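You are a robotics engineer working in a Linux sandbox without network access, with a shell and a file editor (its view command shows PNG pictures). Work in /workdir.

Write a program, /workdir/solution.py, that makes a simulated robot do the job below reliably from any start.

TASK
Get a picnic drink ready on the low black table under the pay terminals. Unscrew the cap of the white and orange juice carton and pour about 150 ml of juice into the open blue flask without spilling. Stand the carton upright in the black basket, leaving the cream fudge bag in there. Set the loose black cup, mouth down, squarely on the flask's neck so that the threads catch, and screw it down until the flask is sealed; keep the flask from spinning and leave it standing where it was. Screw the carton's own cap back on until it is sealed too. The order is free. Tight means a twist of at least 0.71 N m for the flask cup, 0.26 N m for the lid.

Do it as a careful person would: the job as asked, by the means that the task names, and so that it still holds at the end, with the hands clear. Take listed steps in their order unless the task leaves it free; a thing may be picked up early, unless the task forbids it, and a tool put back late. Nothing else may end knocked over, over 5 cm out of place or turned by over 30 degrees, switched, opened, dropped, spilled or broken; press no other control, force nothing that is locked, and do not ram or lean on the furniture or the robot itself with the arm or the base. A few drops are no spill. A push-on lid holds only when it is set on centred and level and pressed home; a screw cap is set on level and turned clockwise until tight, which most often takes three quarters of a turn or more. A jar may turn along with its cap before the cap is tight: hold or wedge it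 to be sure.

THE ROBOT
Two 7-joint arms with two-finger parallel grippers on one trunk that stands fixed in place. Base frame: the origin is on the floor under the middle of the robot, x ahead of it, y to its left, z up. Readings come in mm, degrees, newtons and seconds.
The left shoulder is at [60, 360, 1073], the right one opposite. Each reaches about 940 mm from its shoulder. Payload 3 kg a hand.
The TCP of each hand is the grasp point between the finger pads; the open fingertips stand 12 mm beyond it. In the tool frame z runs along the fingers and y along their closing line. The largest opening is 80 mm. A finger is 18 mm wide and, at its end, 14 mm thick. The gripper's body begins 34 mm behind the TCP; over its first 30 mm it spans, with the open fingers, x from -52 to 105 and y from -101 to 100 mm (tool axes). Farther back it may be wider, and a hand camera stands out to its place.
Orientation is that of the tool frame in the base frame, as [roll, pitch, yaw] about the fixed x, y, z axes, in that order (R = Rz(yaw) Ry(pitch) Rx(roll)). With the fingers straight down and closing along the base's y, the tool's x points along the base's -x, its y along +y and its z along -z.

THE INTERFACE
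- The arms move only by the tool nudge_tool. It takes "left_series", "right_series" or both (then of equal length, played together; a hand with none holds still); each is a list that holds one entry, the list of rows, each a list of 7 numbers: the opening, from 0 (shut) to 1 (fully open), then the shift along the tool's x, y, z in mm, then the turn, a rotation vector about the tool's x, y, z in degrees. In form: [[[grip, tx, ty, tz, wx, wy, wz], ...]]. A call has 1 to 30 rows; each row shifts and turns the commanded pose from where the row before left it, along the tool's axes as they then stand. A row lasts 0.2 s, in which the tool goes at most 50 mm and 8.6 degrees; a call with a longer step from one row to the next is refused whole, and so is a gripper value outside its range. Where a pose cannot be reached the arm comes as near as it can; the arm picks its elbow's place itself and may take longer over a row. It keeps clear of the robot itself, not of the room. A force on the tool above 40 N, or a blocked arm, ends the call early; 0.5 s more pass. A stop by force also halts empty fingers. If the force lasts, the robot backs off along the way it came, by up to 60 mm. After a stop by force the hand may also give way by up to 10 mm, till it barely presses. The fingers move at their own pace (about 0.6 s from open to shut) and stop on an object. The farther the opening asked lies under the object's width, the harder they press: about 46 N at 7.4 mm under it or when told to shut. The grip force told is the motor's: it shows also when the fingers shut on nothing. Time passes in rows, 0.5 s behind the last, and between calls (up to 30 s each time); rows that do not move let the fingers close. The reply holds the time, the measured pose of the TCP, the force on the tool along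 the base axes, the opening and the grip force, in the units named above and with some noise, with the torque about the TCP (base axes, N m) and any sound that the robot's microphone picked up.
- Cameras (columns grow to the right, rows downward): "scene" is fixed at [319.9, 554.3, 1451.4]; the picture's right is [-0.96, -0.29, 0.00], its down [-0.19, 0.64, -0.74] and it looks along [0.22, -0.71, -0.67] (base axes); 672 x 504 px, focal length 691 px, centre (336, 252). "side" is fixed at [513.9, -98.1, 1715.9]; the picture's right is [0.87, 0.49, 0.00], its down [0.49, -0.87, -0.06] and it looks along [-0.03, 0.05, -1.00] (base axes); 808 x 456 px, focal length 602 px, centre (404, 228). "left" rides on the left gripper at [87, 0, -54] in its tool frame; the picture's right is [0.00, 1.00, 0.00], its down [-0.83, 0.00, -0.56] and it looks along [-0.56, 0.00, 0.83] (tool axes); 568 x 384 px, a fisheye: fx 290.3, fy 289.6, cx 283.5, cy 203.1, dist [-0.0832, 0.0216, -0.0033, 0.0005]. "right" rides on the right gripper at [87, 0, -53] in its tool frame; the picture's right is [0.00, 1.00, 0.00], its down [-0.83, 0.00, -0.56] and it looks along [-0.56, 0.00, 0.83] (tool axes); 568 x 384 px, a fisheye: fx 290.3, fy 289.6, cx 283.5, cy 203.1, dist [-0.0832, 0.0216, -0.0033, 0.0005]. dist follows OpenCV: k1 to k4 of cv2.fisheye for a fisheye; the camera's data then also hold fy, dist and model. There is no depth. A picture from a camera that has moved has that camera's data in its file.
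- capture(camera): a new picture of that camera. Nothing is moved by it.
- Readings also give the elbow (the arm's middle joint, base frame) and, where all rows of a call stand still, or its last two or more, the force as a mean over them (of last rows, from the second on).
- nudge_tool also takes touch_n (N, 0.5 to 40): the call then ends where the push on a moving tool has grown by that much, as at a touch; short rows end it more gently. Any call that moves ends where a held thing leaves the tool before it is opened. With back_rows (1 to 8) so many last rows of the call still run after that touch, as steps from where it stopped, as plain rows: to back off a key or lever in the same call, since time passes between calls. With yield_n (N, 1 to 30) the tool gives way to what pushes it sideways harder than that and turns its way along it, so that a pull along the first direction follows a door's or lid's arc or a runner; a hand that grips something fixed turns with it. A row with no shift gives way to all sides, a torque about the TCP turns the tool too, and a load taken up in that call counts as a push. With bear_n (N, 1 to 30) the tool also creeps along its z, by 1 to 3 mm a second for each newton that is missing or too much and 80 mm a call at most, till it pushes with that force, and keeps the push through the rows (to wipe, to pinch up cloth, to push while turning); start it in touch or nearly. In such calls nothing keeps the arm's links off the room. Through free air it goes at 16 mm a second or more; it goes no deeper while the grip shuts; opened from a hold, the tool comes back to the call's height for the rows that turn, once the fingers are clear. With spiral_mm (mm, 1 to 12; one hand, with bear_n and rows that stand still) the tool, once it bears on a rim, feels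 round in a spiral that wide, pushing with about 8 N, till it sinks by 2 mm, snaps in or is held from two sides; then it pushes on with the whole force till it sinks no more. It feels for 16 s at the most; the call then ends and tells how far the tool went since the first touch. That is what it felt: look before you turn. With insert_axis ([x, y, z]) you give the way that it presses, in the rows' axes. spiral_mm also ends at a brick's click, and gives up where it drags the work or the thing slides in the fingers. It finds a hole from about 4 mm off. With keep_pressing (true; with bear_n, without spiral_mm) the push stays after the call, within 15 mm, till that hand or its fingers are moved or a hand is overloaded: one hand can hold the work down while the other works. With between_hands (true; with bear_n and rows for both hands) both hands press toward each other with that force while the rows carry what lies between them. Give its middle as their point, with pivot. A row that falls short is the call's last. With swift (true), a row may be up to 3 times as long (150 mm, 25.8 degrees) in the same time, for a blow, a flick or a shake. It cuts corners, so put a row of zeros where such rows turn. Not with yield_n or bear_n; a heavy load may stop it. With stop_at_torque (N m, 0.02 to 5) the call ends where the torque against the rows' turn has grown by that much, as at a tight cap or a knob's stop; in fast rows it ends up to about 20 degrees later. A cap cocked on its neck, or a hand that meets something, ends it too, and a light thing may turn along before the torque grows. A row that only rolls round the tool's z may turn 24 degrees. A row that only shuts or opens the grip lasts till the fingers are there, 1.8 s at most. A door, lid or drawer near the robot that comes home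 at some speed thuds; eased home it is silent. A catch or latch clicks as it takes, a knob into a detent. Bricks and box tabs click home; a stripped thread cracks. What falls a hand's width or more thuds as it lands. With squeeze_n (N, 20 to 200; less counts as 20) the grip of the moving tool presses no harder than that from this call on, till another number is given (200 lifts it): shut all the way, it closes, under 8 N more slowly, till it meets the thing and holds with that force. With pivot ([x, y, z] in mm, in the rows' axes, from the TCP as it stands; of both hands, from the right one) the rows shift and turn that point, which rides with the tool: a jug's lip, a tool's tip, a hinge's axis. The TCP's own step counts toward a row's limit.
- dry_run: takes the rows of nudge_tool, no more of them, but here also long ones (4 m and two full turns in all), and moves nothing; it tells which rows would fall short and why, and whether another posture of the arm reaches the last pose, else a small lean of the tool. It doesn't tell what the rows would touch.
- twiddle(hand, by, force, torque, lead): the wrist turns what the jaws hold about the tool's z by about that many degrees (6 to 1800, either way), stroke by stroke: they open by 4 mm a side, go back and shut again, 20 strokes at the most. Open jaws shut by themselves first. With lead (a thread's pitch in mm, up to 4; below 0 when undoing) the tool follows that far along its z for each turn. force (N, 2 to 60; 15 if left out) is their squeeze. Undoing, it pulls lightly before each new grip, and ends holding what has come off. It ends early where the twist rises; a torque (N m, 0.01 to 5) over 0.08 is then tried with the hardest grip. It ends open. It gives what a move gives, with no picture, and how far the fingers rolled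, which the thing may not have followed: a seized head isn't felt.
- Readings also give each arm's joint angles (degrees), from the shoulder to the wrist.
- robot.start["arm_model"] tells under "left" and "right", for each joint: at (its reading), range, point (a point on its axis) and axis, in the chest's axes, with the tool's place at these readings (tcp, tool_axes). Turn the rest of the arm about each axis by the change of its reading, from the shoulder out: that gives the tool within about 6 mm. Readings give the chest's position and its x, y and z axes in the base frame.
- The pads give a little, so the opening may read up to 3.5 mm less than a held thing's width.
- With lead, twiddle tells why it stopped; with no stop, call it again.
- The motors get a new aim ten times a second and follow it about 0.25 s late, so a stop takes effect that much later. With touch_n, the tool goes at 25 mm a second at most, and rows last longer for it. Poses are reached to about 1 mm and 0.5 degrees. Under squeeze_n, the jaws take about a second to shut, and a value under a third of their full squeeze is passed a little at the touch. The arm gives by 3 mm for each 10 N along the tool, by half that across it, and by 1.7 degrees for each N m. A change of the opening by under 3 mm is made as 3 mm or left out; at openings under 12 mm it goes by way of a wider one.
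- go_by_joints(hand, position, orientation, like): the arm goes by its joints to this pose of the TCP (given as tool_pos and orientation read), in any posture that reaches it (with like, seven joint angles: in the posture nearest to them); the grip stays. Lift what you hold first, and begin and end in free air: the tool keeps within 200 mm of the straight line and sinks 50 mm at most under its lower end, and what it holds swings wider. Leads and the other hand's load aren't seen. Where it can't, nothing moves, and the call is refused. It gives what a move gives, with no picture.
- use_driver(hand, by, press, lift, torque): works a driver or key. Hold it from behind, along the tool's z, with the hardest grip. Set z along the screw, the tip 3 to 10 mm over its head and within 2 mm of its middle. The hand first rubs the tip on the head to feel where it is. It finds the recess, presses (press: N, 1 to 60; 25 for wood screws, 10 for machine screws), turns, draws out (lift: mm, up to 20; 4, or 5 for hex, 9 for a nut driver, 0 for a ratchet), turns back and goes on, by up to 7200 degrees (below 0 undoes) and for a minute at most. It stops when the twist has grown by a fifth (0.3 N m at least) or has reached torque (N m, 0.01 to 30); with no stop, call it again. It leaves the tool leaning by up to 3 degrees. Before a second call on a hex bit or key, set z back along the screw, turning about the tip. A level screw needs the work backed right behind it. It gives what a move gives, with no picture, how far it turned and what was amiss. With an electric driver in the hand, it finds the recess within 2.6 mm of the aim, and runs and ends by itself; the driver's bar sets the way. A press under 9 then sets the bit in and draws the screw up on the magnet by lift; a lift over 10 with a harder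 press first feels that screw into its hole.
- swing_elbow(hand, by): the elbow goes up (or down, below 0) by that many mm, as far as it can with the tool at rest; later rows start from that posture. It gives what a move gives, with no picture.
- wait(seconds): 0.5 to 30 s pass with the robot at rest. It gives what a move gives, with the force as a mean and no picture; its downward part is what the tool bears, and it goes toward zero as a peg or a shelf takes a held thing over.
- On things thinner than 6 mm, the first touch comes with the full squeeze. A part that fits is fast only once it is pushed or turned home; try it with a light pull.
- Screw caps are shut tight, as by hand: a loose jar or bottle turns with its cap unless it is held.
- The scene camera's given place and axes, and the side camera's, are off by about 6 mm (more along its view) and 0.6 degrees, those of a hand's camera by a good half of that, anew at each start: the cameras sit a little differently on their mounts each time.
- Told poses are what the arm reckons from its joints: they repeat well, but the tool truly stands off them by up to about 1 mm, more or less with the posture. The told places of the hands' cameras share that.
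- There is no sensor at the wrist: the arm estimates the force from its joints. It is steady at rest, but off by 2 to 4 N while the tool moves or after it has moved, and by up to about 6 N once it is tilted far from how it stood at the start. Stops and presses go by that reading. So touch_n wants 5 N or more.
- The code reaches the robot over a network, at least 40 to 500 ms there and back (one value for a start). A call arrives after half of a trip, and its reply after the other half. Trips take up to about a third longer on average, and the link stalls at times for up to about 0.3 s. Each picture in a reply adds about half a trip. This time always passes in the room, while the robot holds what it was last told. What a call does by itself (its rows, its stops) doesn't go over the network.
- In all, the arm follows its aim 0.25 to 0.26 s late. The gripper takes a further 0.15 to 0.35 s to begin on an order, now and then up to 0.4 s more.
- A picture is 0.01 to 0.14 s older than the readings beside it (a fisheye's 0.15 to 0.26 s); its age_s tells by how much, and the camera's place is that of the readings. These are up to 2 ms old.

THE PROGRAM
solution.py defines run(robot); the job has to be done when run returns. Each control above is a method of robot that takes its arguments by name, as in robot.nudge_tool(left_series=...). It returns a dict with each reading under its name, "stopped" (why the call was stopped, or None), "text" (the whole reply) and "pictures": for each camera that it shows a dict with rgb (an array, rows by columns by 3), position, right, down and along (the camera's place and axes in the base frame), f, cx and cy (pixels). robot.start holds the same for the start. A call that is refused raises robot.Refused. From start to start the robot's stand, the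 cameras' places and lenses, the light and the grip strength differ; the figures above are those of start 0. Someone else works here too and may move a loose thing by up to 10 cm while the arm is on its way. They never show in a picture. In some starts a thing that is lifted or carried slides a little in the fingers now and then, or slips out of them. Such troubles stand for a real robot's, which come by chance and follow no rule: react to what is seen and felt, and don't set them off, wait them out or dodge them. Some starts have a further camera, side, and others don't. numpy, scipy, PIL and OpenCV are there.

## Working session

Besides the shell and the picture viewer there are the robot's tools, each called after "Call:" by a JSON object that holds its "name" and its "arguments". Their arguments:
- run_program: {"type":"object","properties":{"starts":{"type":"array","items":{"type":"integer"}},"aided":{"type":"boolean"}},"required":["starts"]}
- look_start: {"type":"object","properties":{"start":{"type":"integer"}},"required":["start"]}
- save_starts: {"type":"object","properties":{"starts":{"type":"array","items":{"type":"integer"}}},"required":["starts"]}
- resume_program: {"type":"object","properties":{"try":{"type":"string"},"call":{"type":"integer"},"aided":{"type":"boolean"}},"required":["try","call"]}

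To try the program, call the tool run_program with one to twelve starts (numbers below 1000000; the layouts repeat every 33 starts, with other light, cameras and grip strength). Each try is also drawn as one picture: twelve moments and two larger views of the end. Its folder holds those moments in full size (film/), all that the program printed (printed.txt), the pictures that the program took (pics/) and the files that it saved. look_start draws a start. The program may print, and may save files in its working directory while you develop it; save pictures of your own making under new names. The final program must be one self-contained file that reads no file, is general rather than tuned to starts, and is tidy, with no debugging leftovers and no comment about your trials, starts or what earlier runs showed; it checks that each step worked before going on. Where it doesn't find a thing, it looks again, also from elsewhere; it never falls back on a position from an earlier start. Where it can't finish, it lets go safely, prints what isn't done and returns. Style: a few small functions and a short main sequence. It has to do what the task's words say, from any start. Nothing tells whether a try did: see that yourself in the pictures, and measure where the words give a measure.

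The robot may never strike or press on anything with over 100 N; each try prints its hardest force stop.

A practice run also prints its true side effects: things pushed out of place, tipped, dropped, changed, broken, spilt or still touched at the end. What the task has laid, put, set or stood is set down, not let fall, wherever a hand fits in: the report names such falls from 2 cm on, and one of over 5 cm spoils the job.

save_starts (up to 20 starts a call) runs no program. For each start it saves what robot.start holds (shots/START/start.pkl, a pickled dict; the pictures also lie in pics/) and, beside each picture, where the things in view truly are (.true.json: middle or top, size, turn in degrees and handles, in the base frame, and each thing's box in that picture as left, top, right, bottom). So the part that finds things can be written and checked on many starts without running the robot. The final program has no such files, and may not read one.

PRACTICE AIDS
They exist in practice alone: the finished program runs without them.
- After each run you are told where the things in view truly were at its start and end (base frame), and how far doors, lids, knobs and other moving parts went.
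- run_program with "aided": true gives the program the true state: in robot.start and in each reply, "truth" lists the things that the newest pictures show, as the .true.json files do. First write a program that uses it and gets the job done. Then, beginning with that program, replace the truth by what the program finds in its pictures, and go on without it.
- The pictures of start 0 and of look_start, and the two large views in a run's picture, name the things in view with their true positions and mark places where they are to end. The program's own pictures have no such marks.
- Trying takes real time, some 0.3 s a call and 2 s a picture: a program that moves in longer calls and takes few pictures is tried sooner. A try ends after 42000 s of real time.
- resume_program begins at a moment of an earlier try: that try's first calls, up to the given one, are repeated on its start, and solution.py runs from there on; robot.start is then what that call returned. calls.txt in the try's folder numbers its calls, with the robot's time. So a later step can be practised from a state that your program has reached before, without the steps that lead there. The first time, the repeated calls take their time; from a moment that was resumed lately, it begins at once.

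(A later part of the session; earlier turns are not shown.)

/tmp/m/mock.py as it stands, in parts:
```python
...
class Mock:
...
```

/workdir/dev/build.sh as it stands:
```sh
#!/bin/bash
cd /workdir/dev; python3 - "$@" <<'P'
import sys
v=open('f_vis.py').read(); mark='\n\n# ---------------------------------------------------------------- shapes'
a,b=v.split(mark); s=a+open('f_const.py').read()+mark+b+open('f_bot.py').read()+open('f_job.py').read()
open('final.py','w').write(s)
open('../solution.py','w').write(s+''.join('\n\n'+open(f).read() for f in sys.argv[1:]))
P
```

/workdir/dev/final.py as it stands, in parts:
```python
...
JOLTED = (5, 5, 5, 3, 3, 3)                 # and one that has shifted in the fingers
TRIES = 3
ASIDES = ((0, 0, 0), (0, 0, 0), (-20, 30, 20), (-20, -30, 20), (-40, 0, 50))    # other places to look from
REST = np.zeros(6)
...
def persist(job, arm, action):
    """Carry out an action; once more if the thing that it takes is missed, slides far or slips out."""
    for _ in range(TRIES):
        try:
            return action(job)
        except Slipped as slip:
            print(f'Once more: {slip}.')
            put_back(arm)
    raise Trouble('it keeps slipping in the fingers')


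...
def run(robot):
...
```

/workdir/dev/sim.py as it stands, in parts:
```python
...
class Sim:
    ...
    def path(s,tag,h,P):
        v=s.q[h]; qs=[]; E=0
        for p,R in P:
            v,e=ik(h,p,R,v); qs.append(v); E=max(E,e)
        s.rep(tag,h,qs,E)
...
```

View /workdir/dev/end029.png

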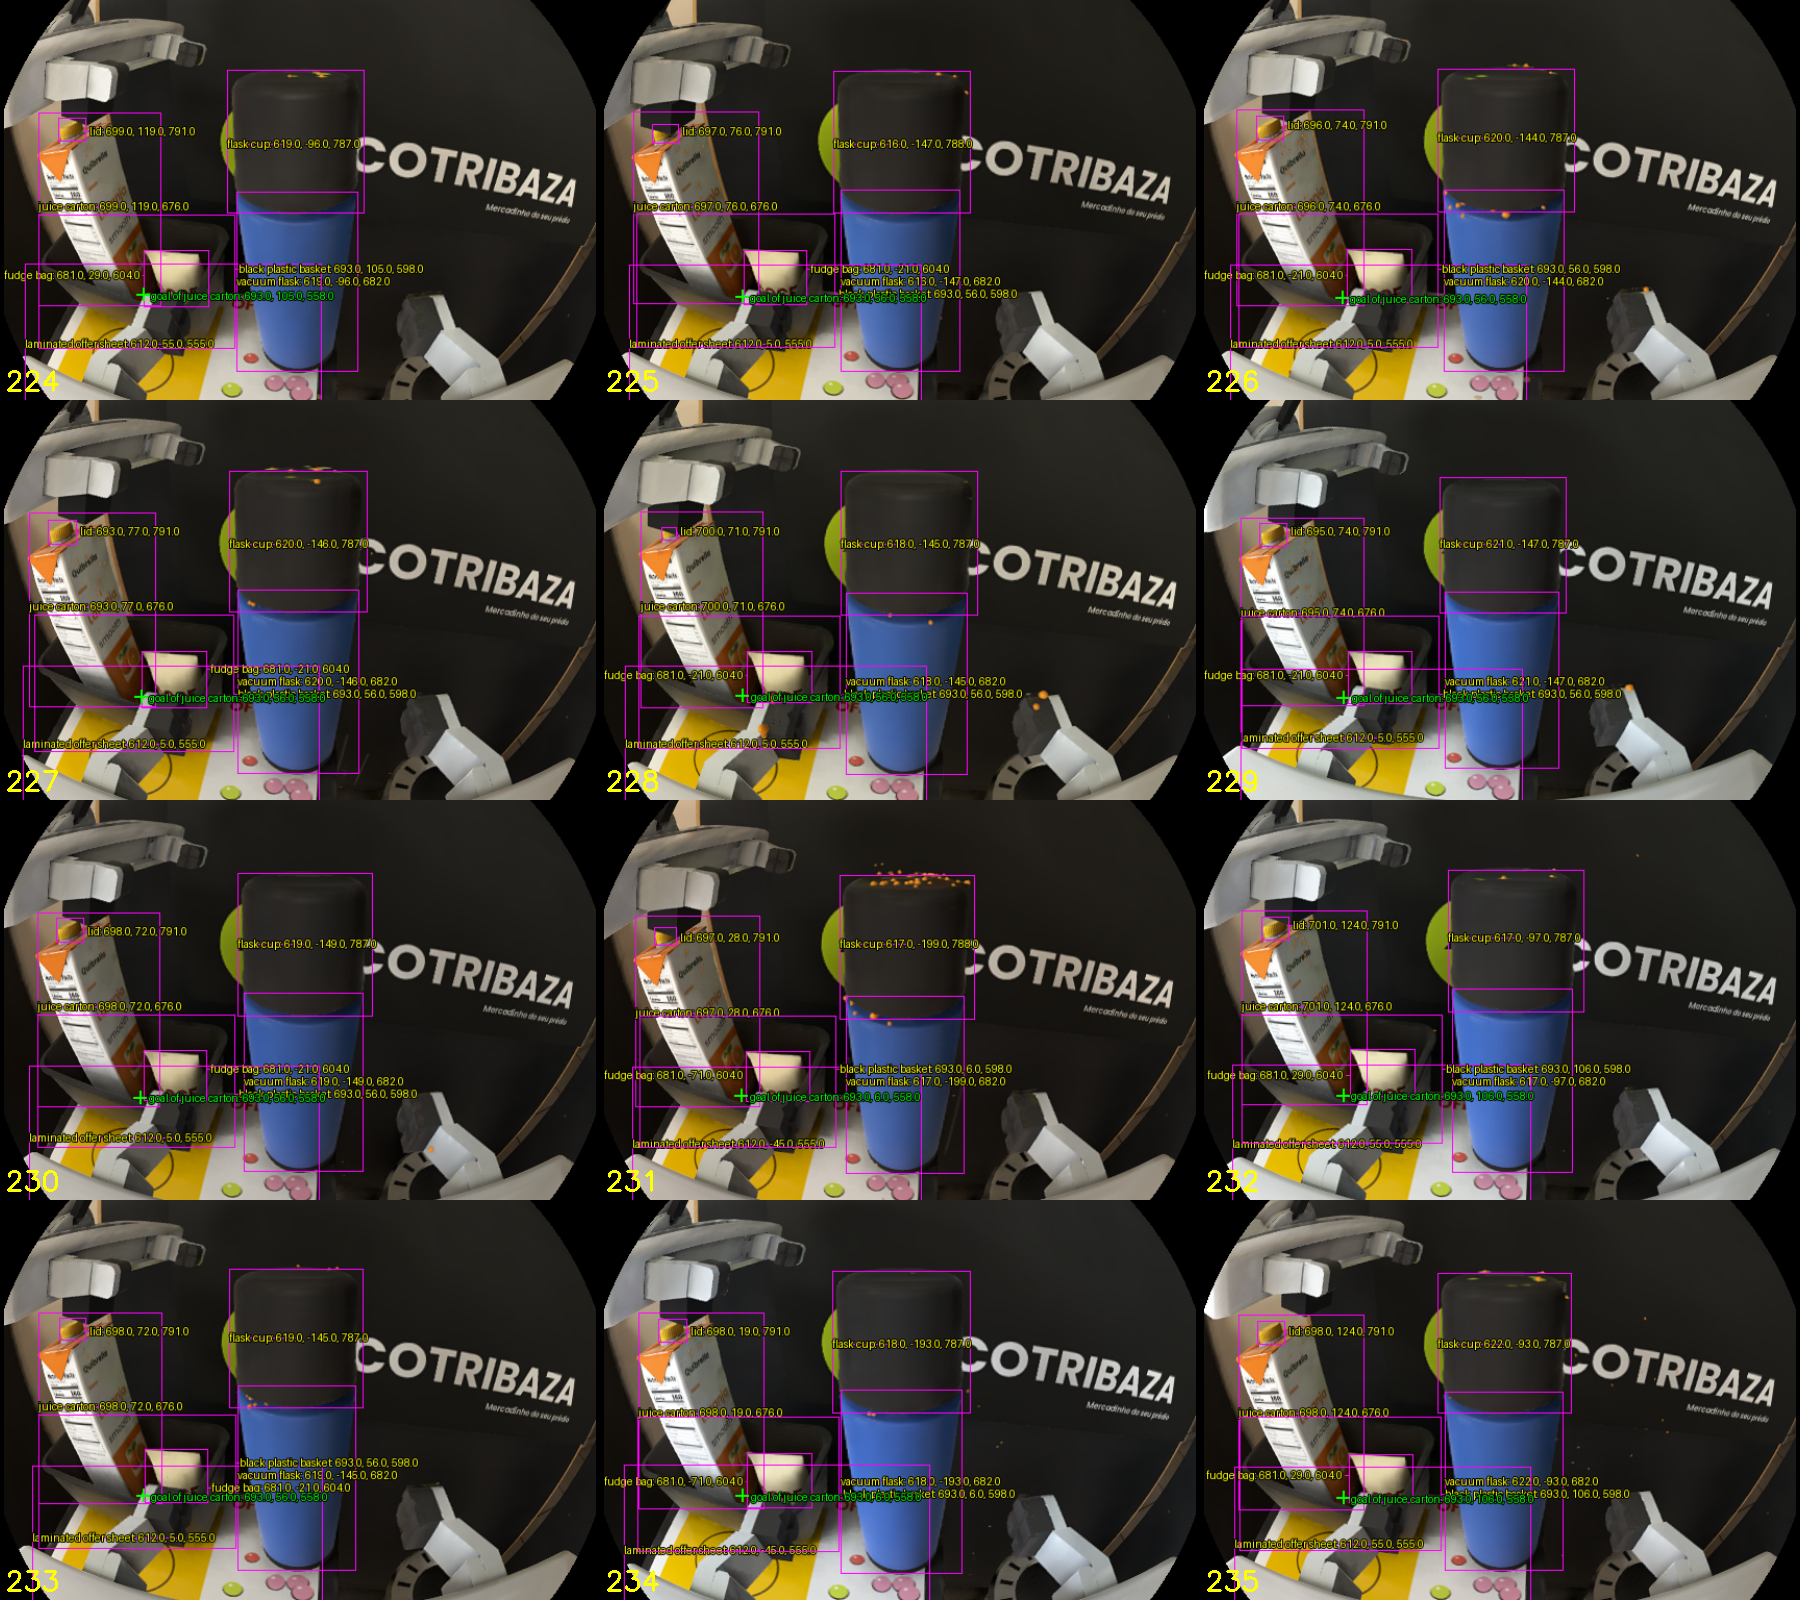

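```bash
cd /workdir; python3 - <<'P'
import cv2,glob,os,numpy as np
rows=[]
for s in (225,227,230):
    fs=[f for f in sorted(glob.glob(f'runs/029_start{s}/pics/*_right.png')) if 11<=int(os.path.basename(f)[:3])<=60][:9]
    ims=[]
    for f in fs:
        im=cv2.resize(cv2.imread(f),None,fx=.62,fy=.62); cv2.putText(im,f'{s}:{os.path.basename(f)[:3]}',(5,20),0,.6,(0,255,255),2); ims.append(im)
    while len(ims)<10: ims.append(np.zeros_like(ims[0]))
    rows+= [np.hstack(ims[:5]),np.hstack(ims[5:])]
cv2.imwrite('dev/slides029.png',np.vstack(rows))
P
```

```text
(no output)
```

View /workdir/dev/slides029.png

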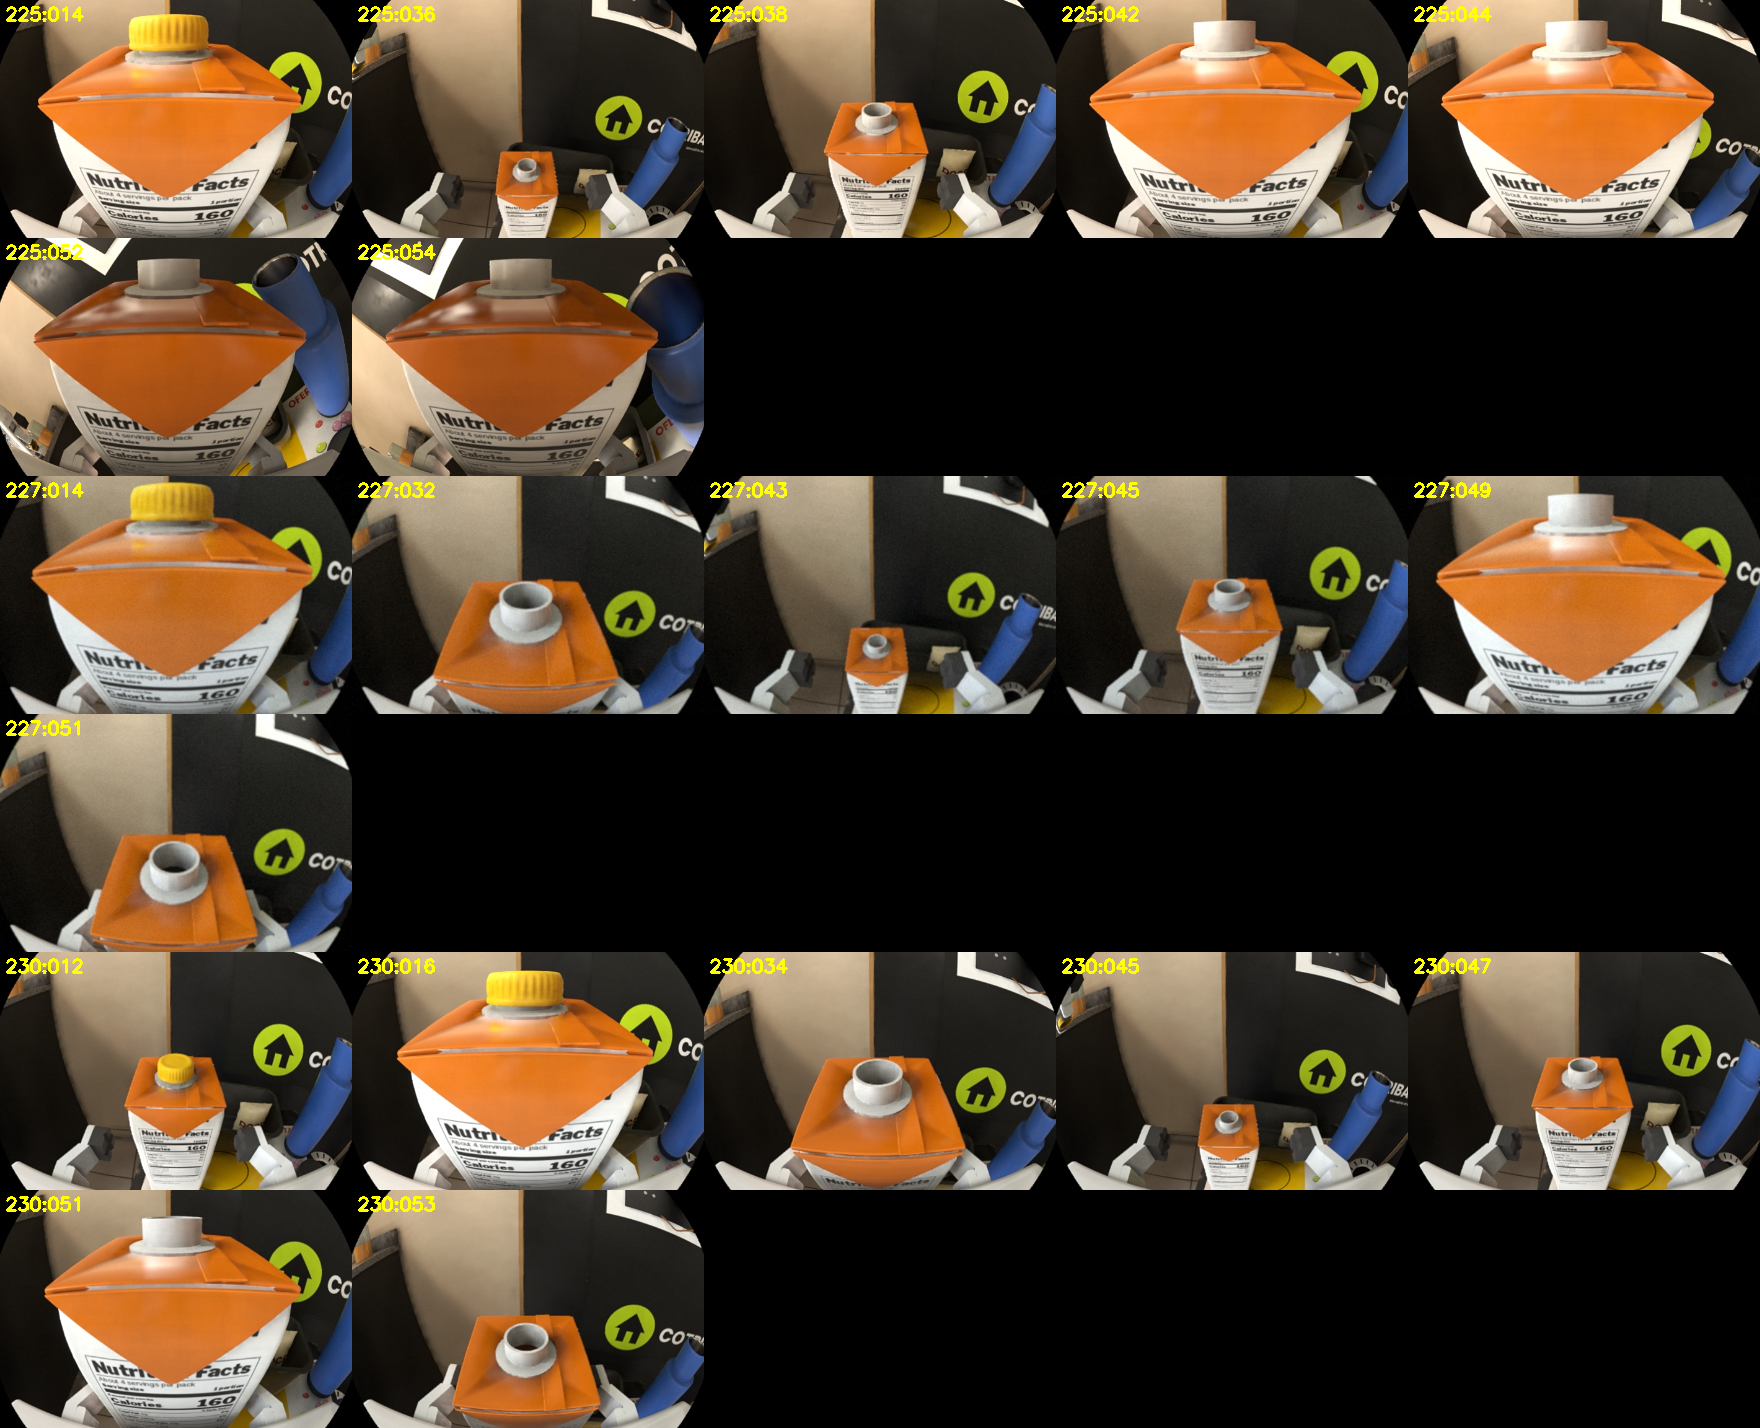

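View /workdir/dev/pour029.png

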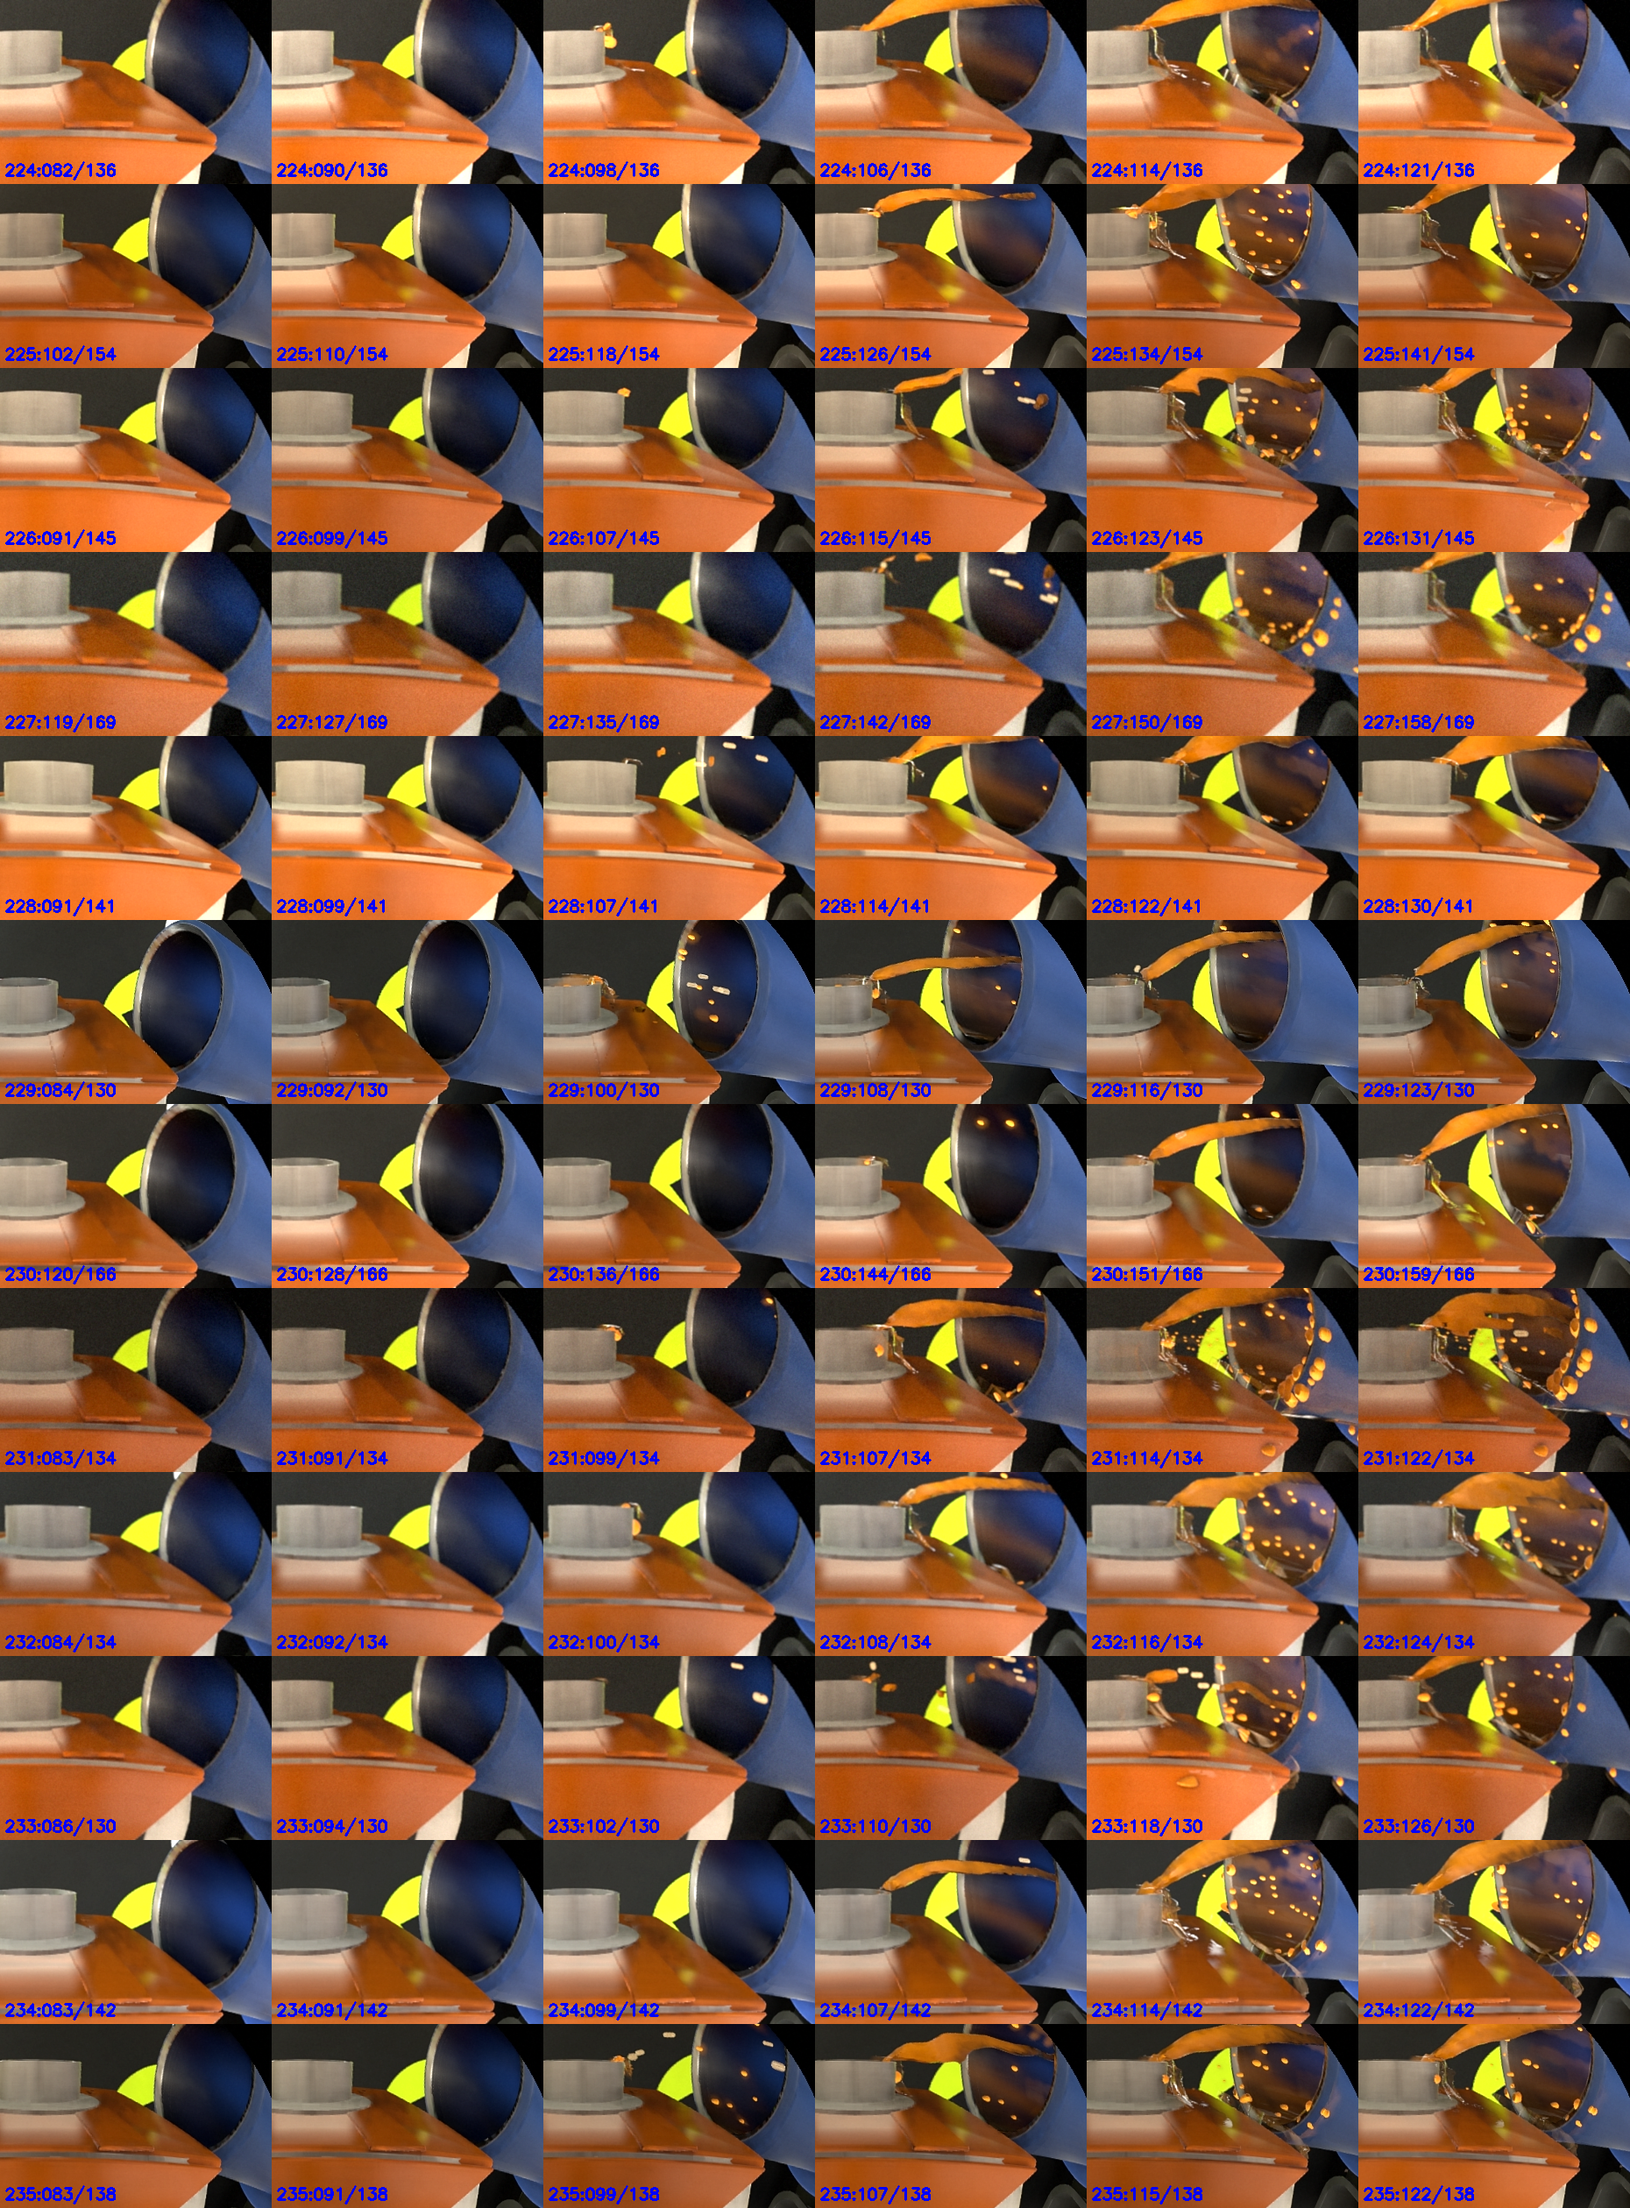

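```bash
cd /workdir/dev; cp final.py old/final_029.py; python3 - <<'P'
s=open('f_const.py').read()
s=s.replace("TRIES = 3\n","TRIES, GRIPS = 3, 6     # attempts at a step, and at getting a firm hold\n")
open('f_const.py','w').write(s)
s=open('f_job.py').read()
old='''    """Carry out an action; once more if the thing that it takes is missed, slides far or slips out."""
    for _ in range(TRIES):'''
new='''    """Carry out an action, and again if the thing that it takes is missed, slides far or slips out."""
    for _ in range(GRIPS):'''
assert old in s
open('f_job.py','w').write(s.replace(old,new))
P
./build.sh; diff old/final_029.py ../solution.py; python3 -W ignore -c "import mock,numpy as np,final as S; m=mock.Mock(400,.2,10,1.5,0,np.random.default_rng(0)); S.run(m)"; grep -n "open(\|imwrite\|pickle\|truth" ../solution.py
```

```text
78c78
< TRIES = 3
---
> TRIES, GRIPS = 3, 6     # attempts at a step, and at getting a firm hold
636,637c636,637
<     """Carry out an action; once more if the thing that it takes is missed, slides far or slips out."""
<     for _ in range(TRIES):
---
>     """Carry out an action, and again if the thing that it takes is missed, slides far or slips out."""
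>     for _ in range(GRIPS):
Poured about 150 ml.
Done: the juice is in the flask, the carton is in the basket, and both are sealed.
```

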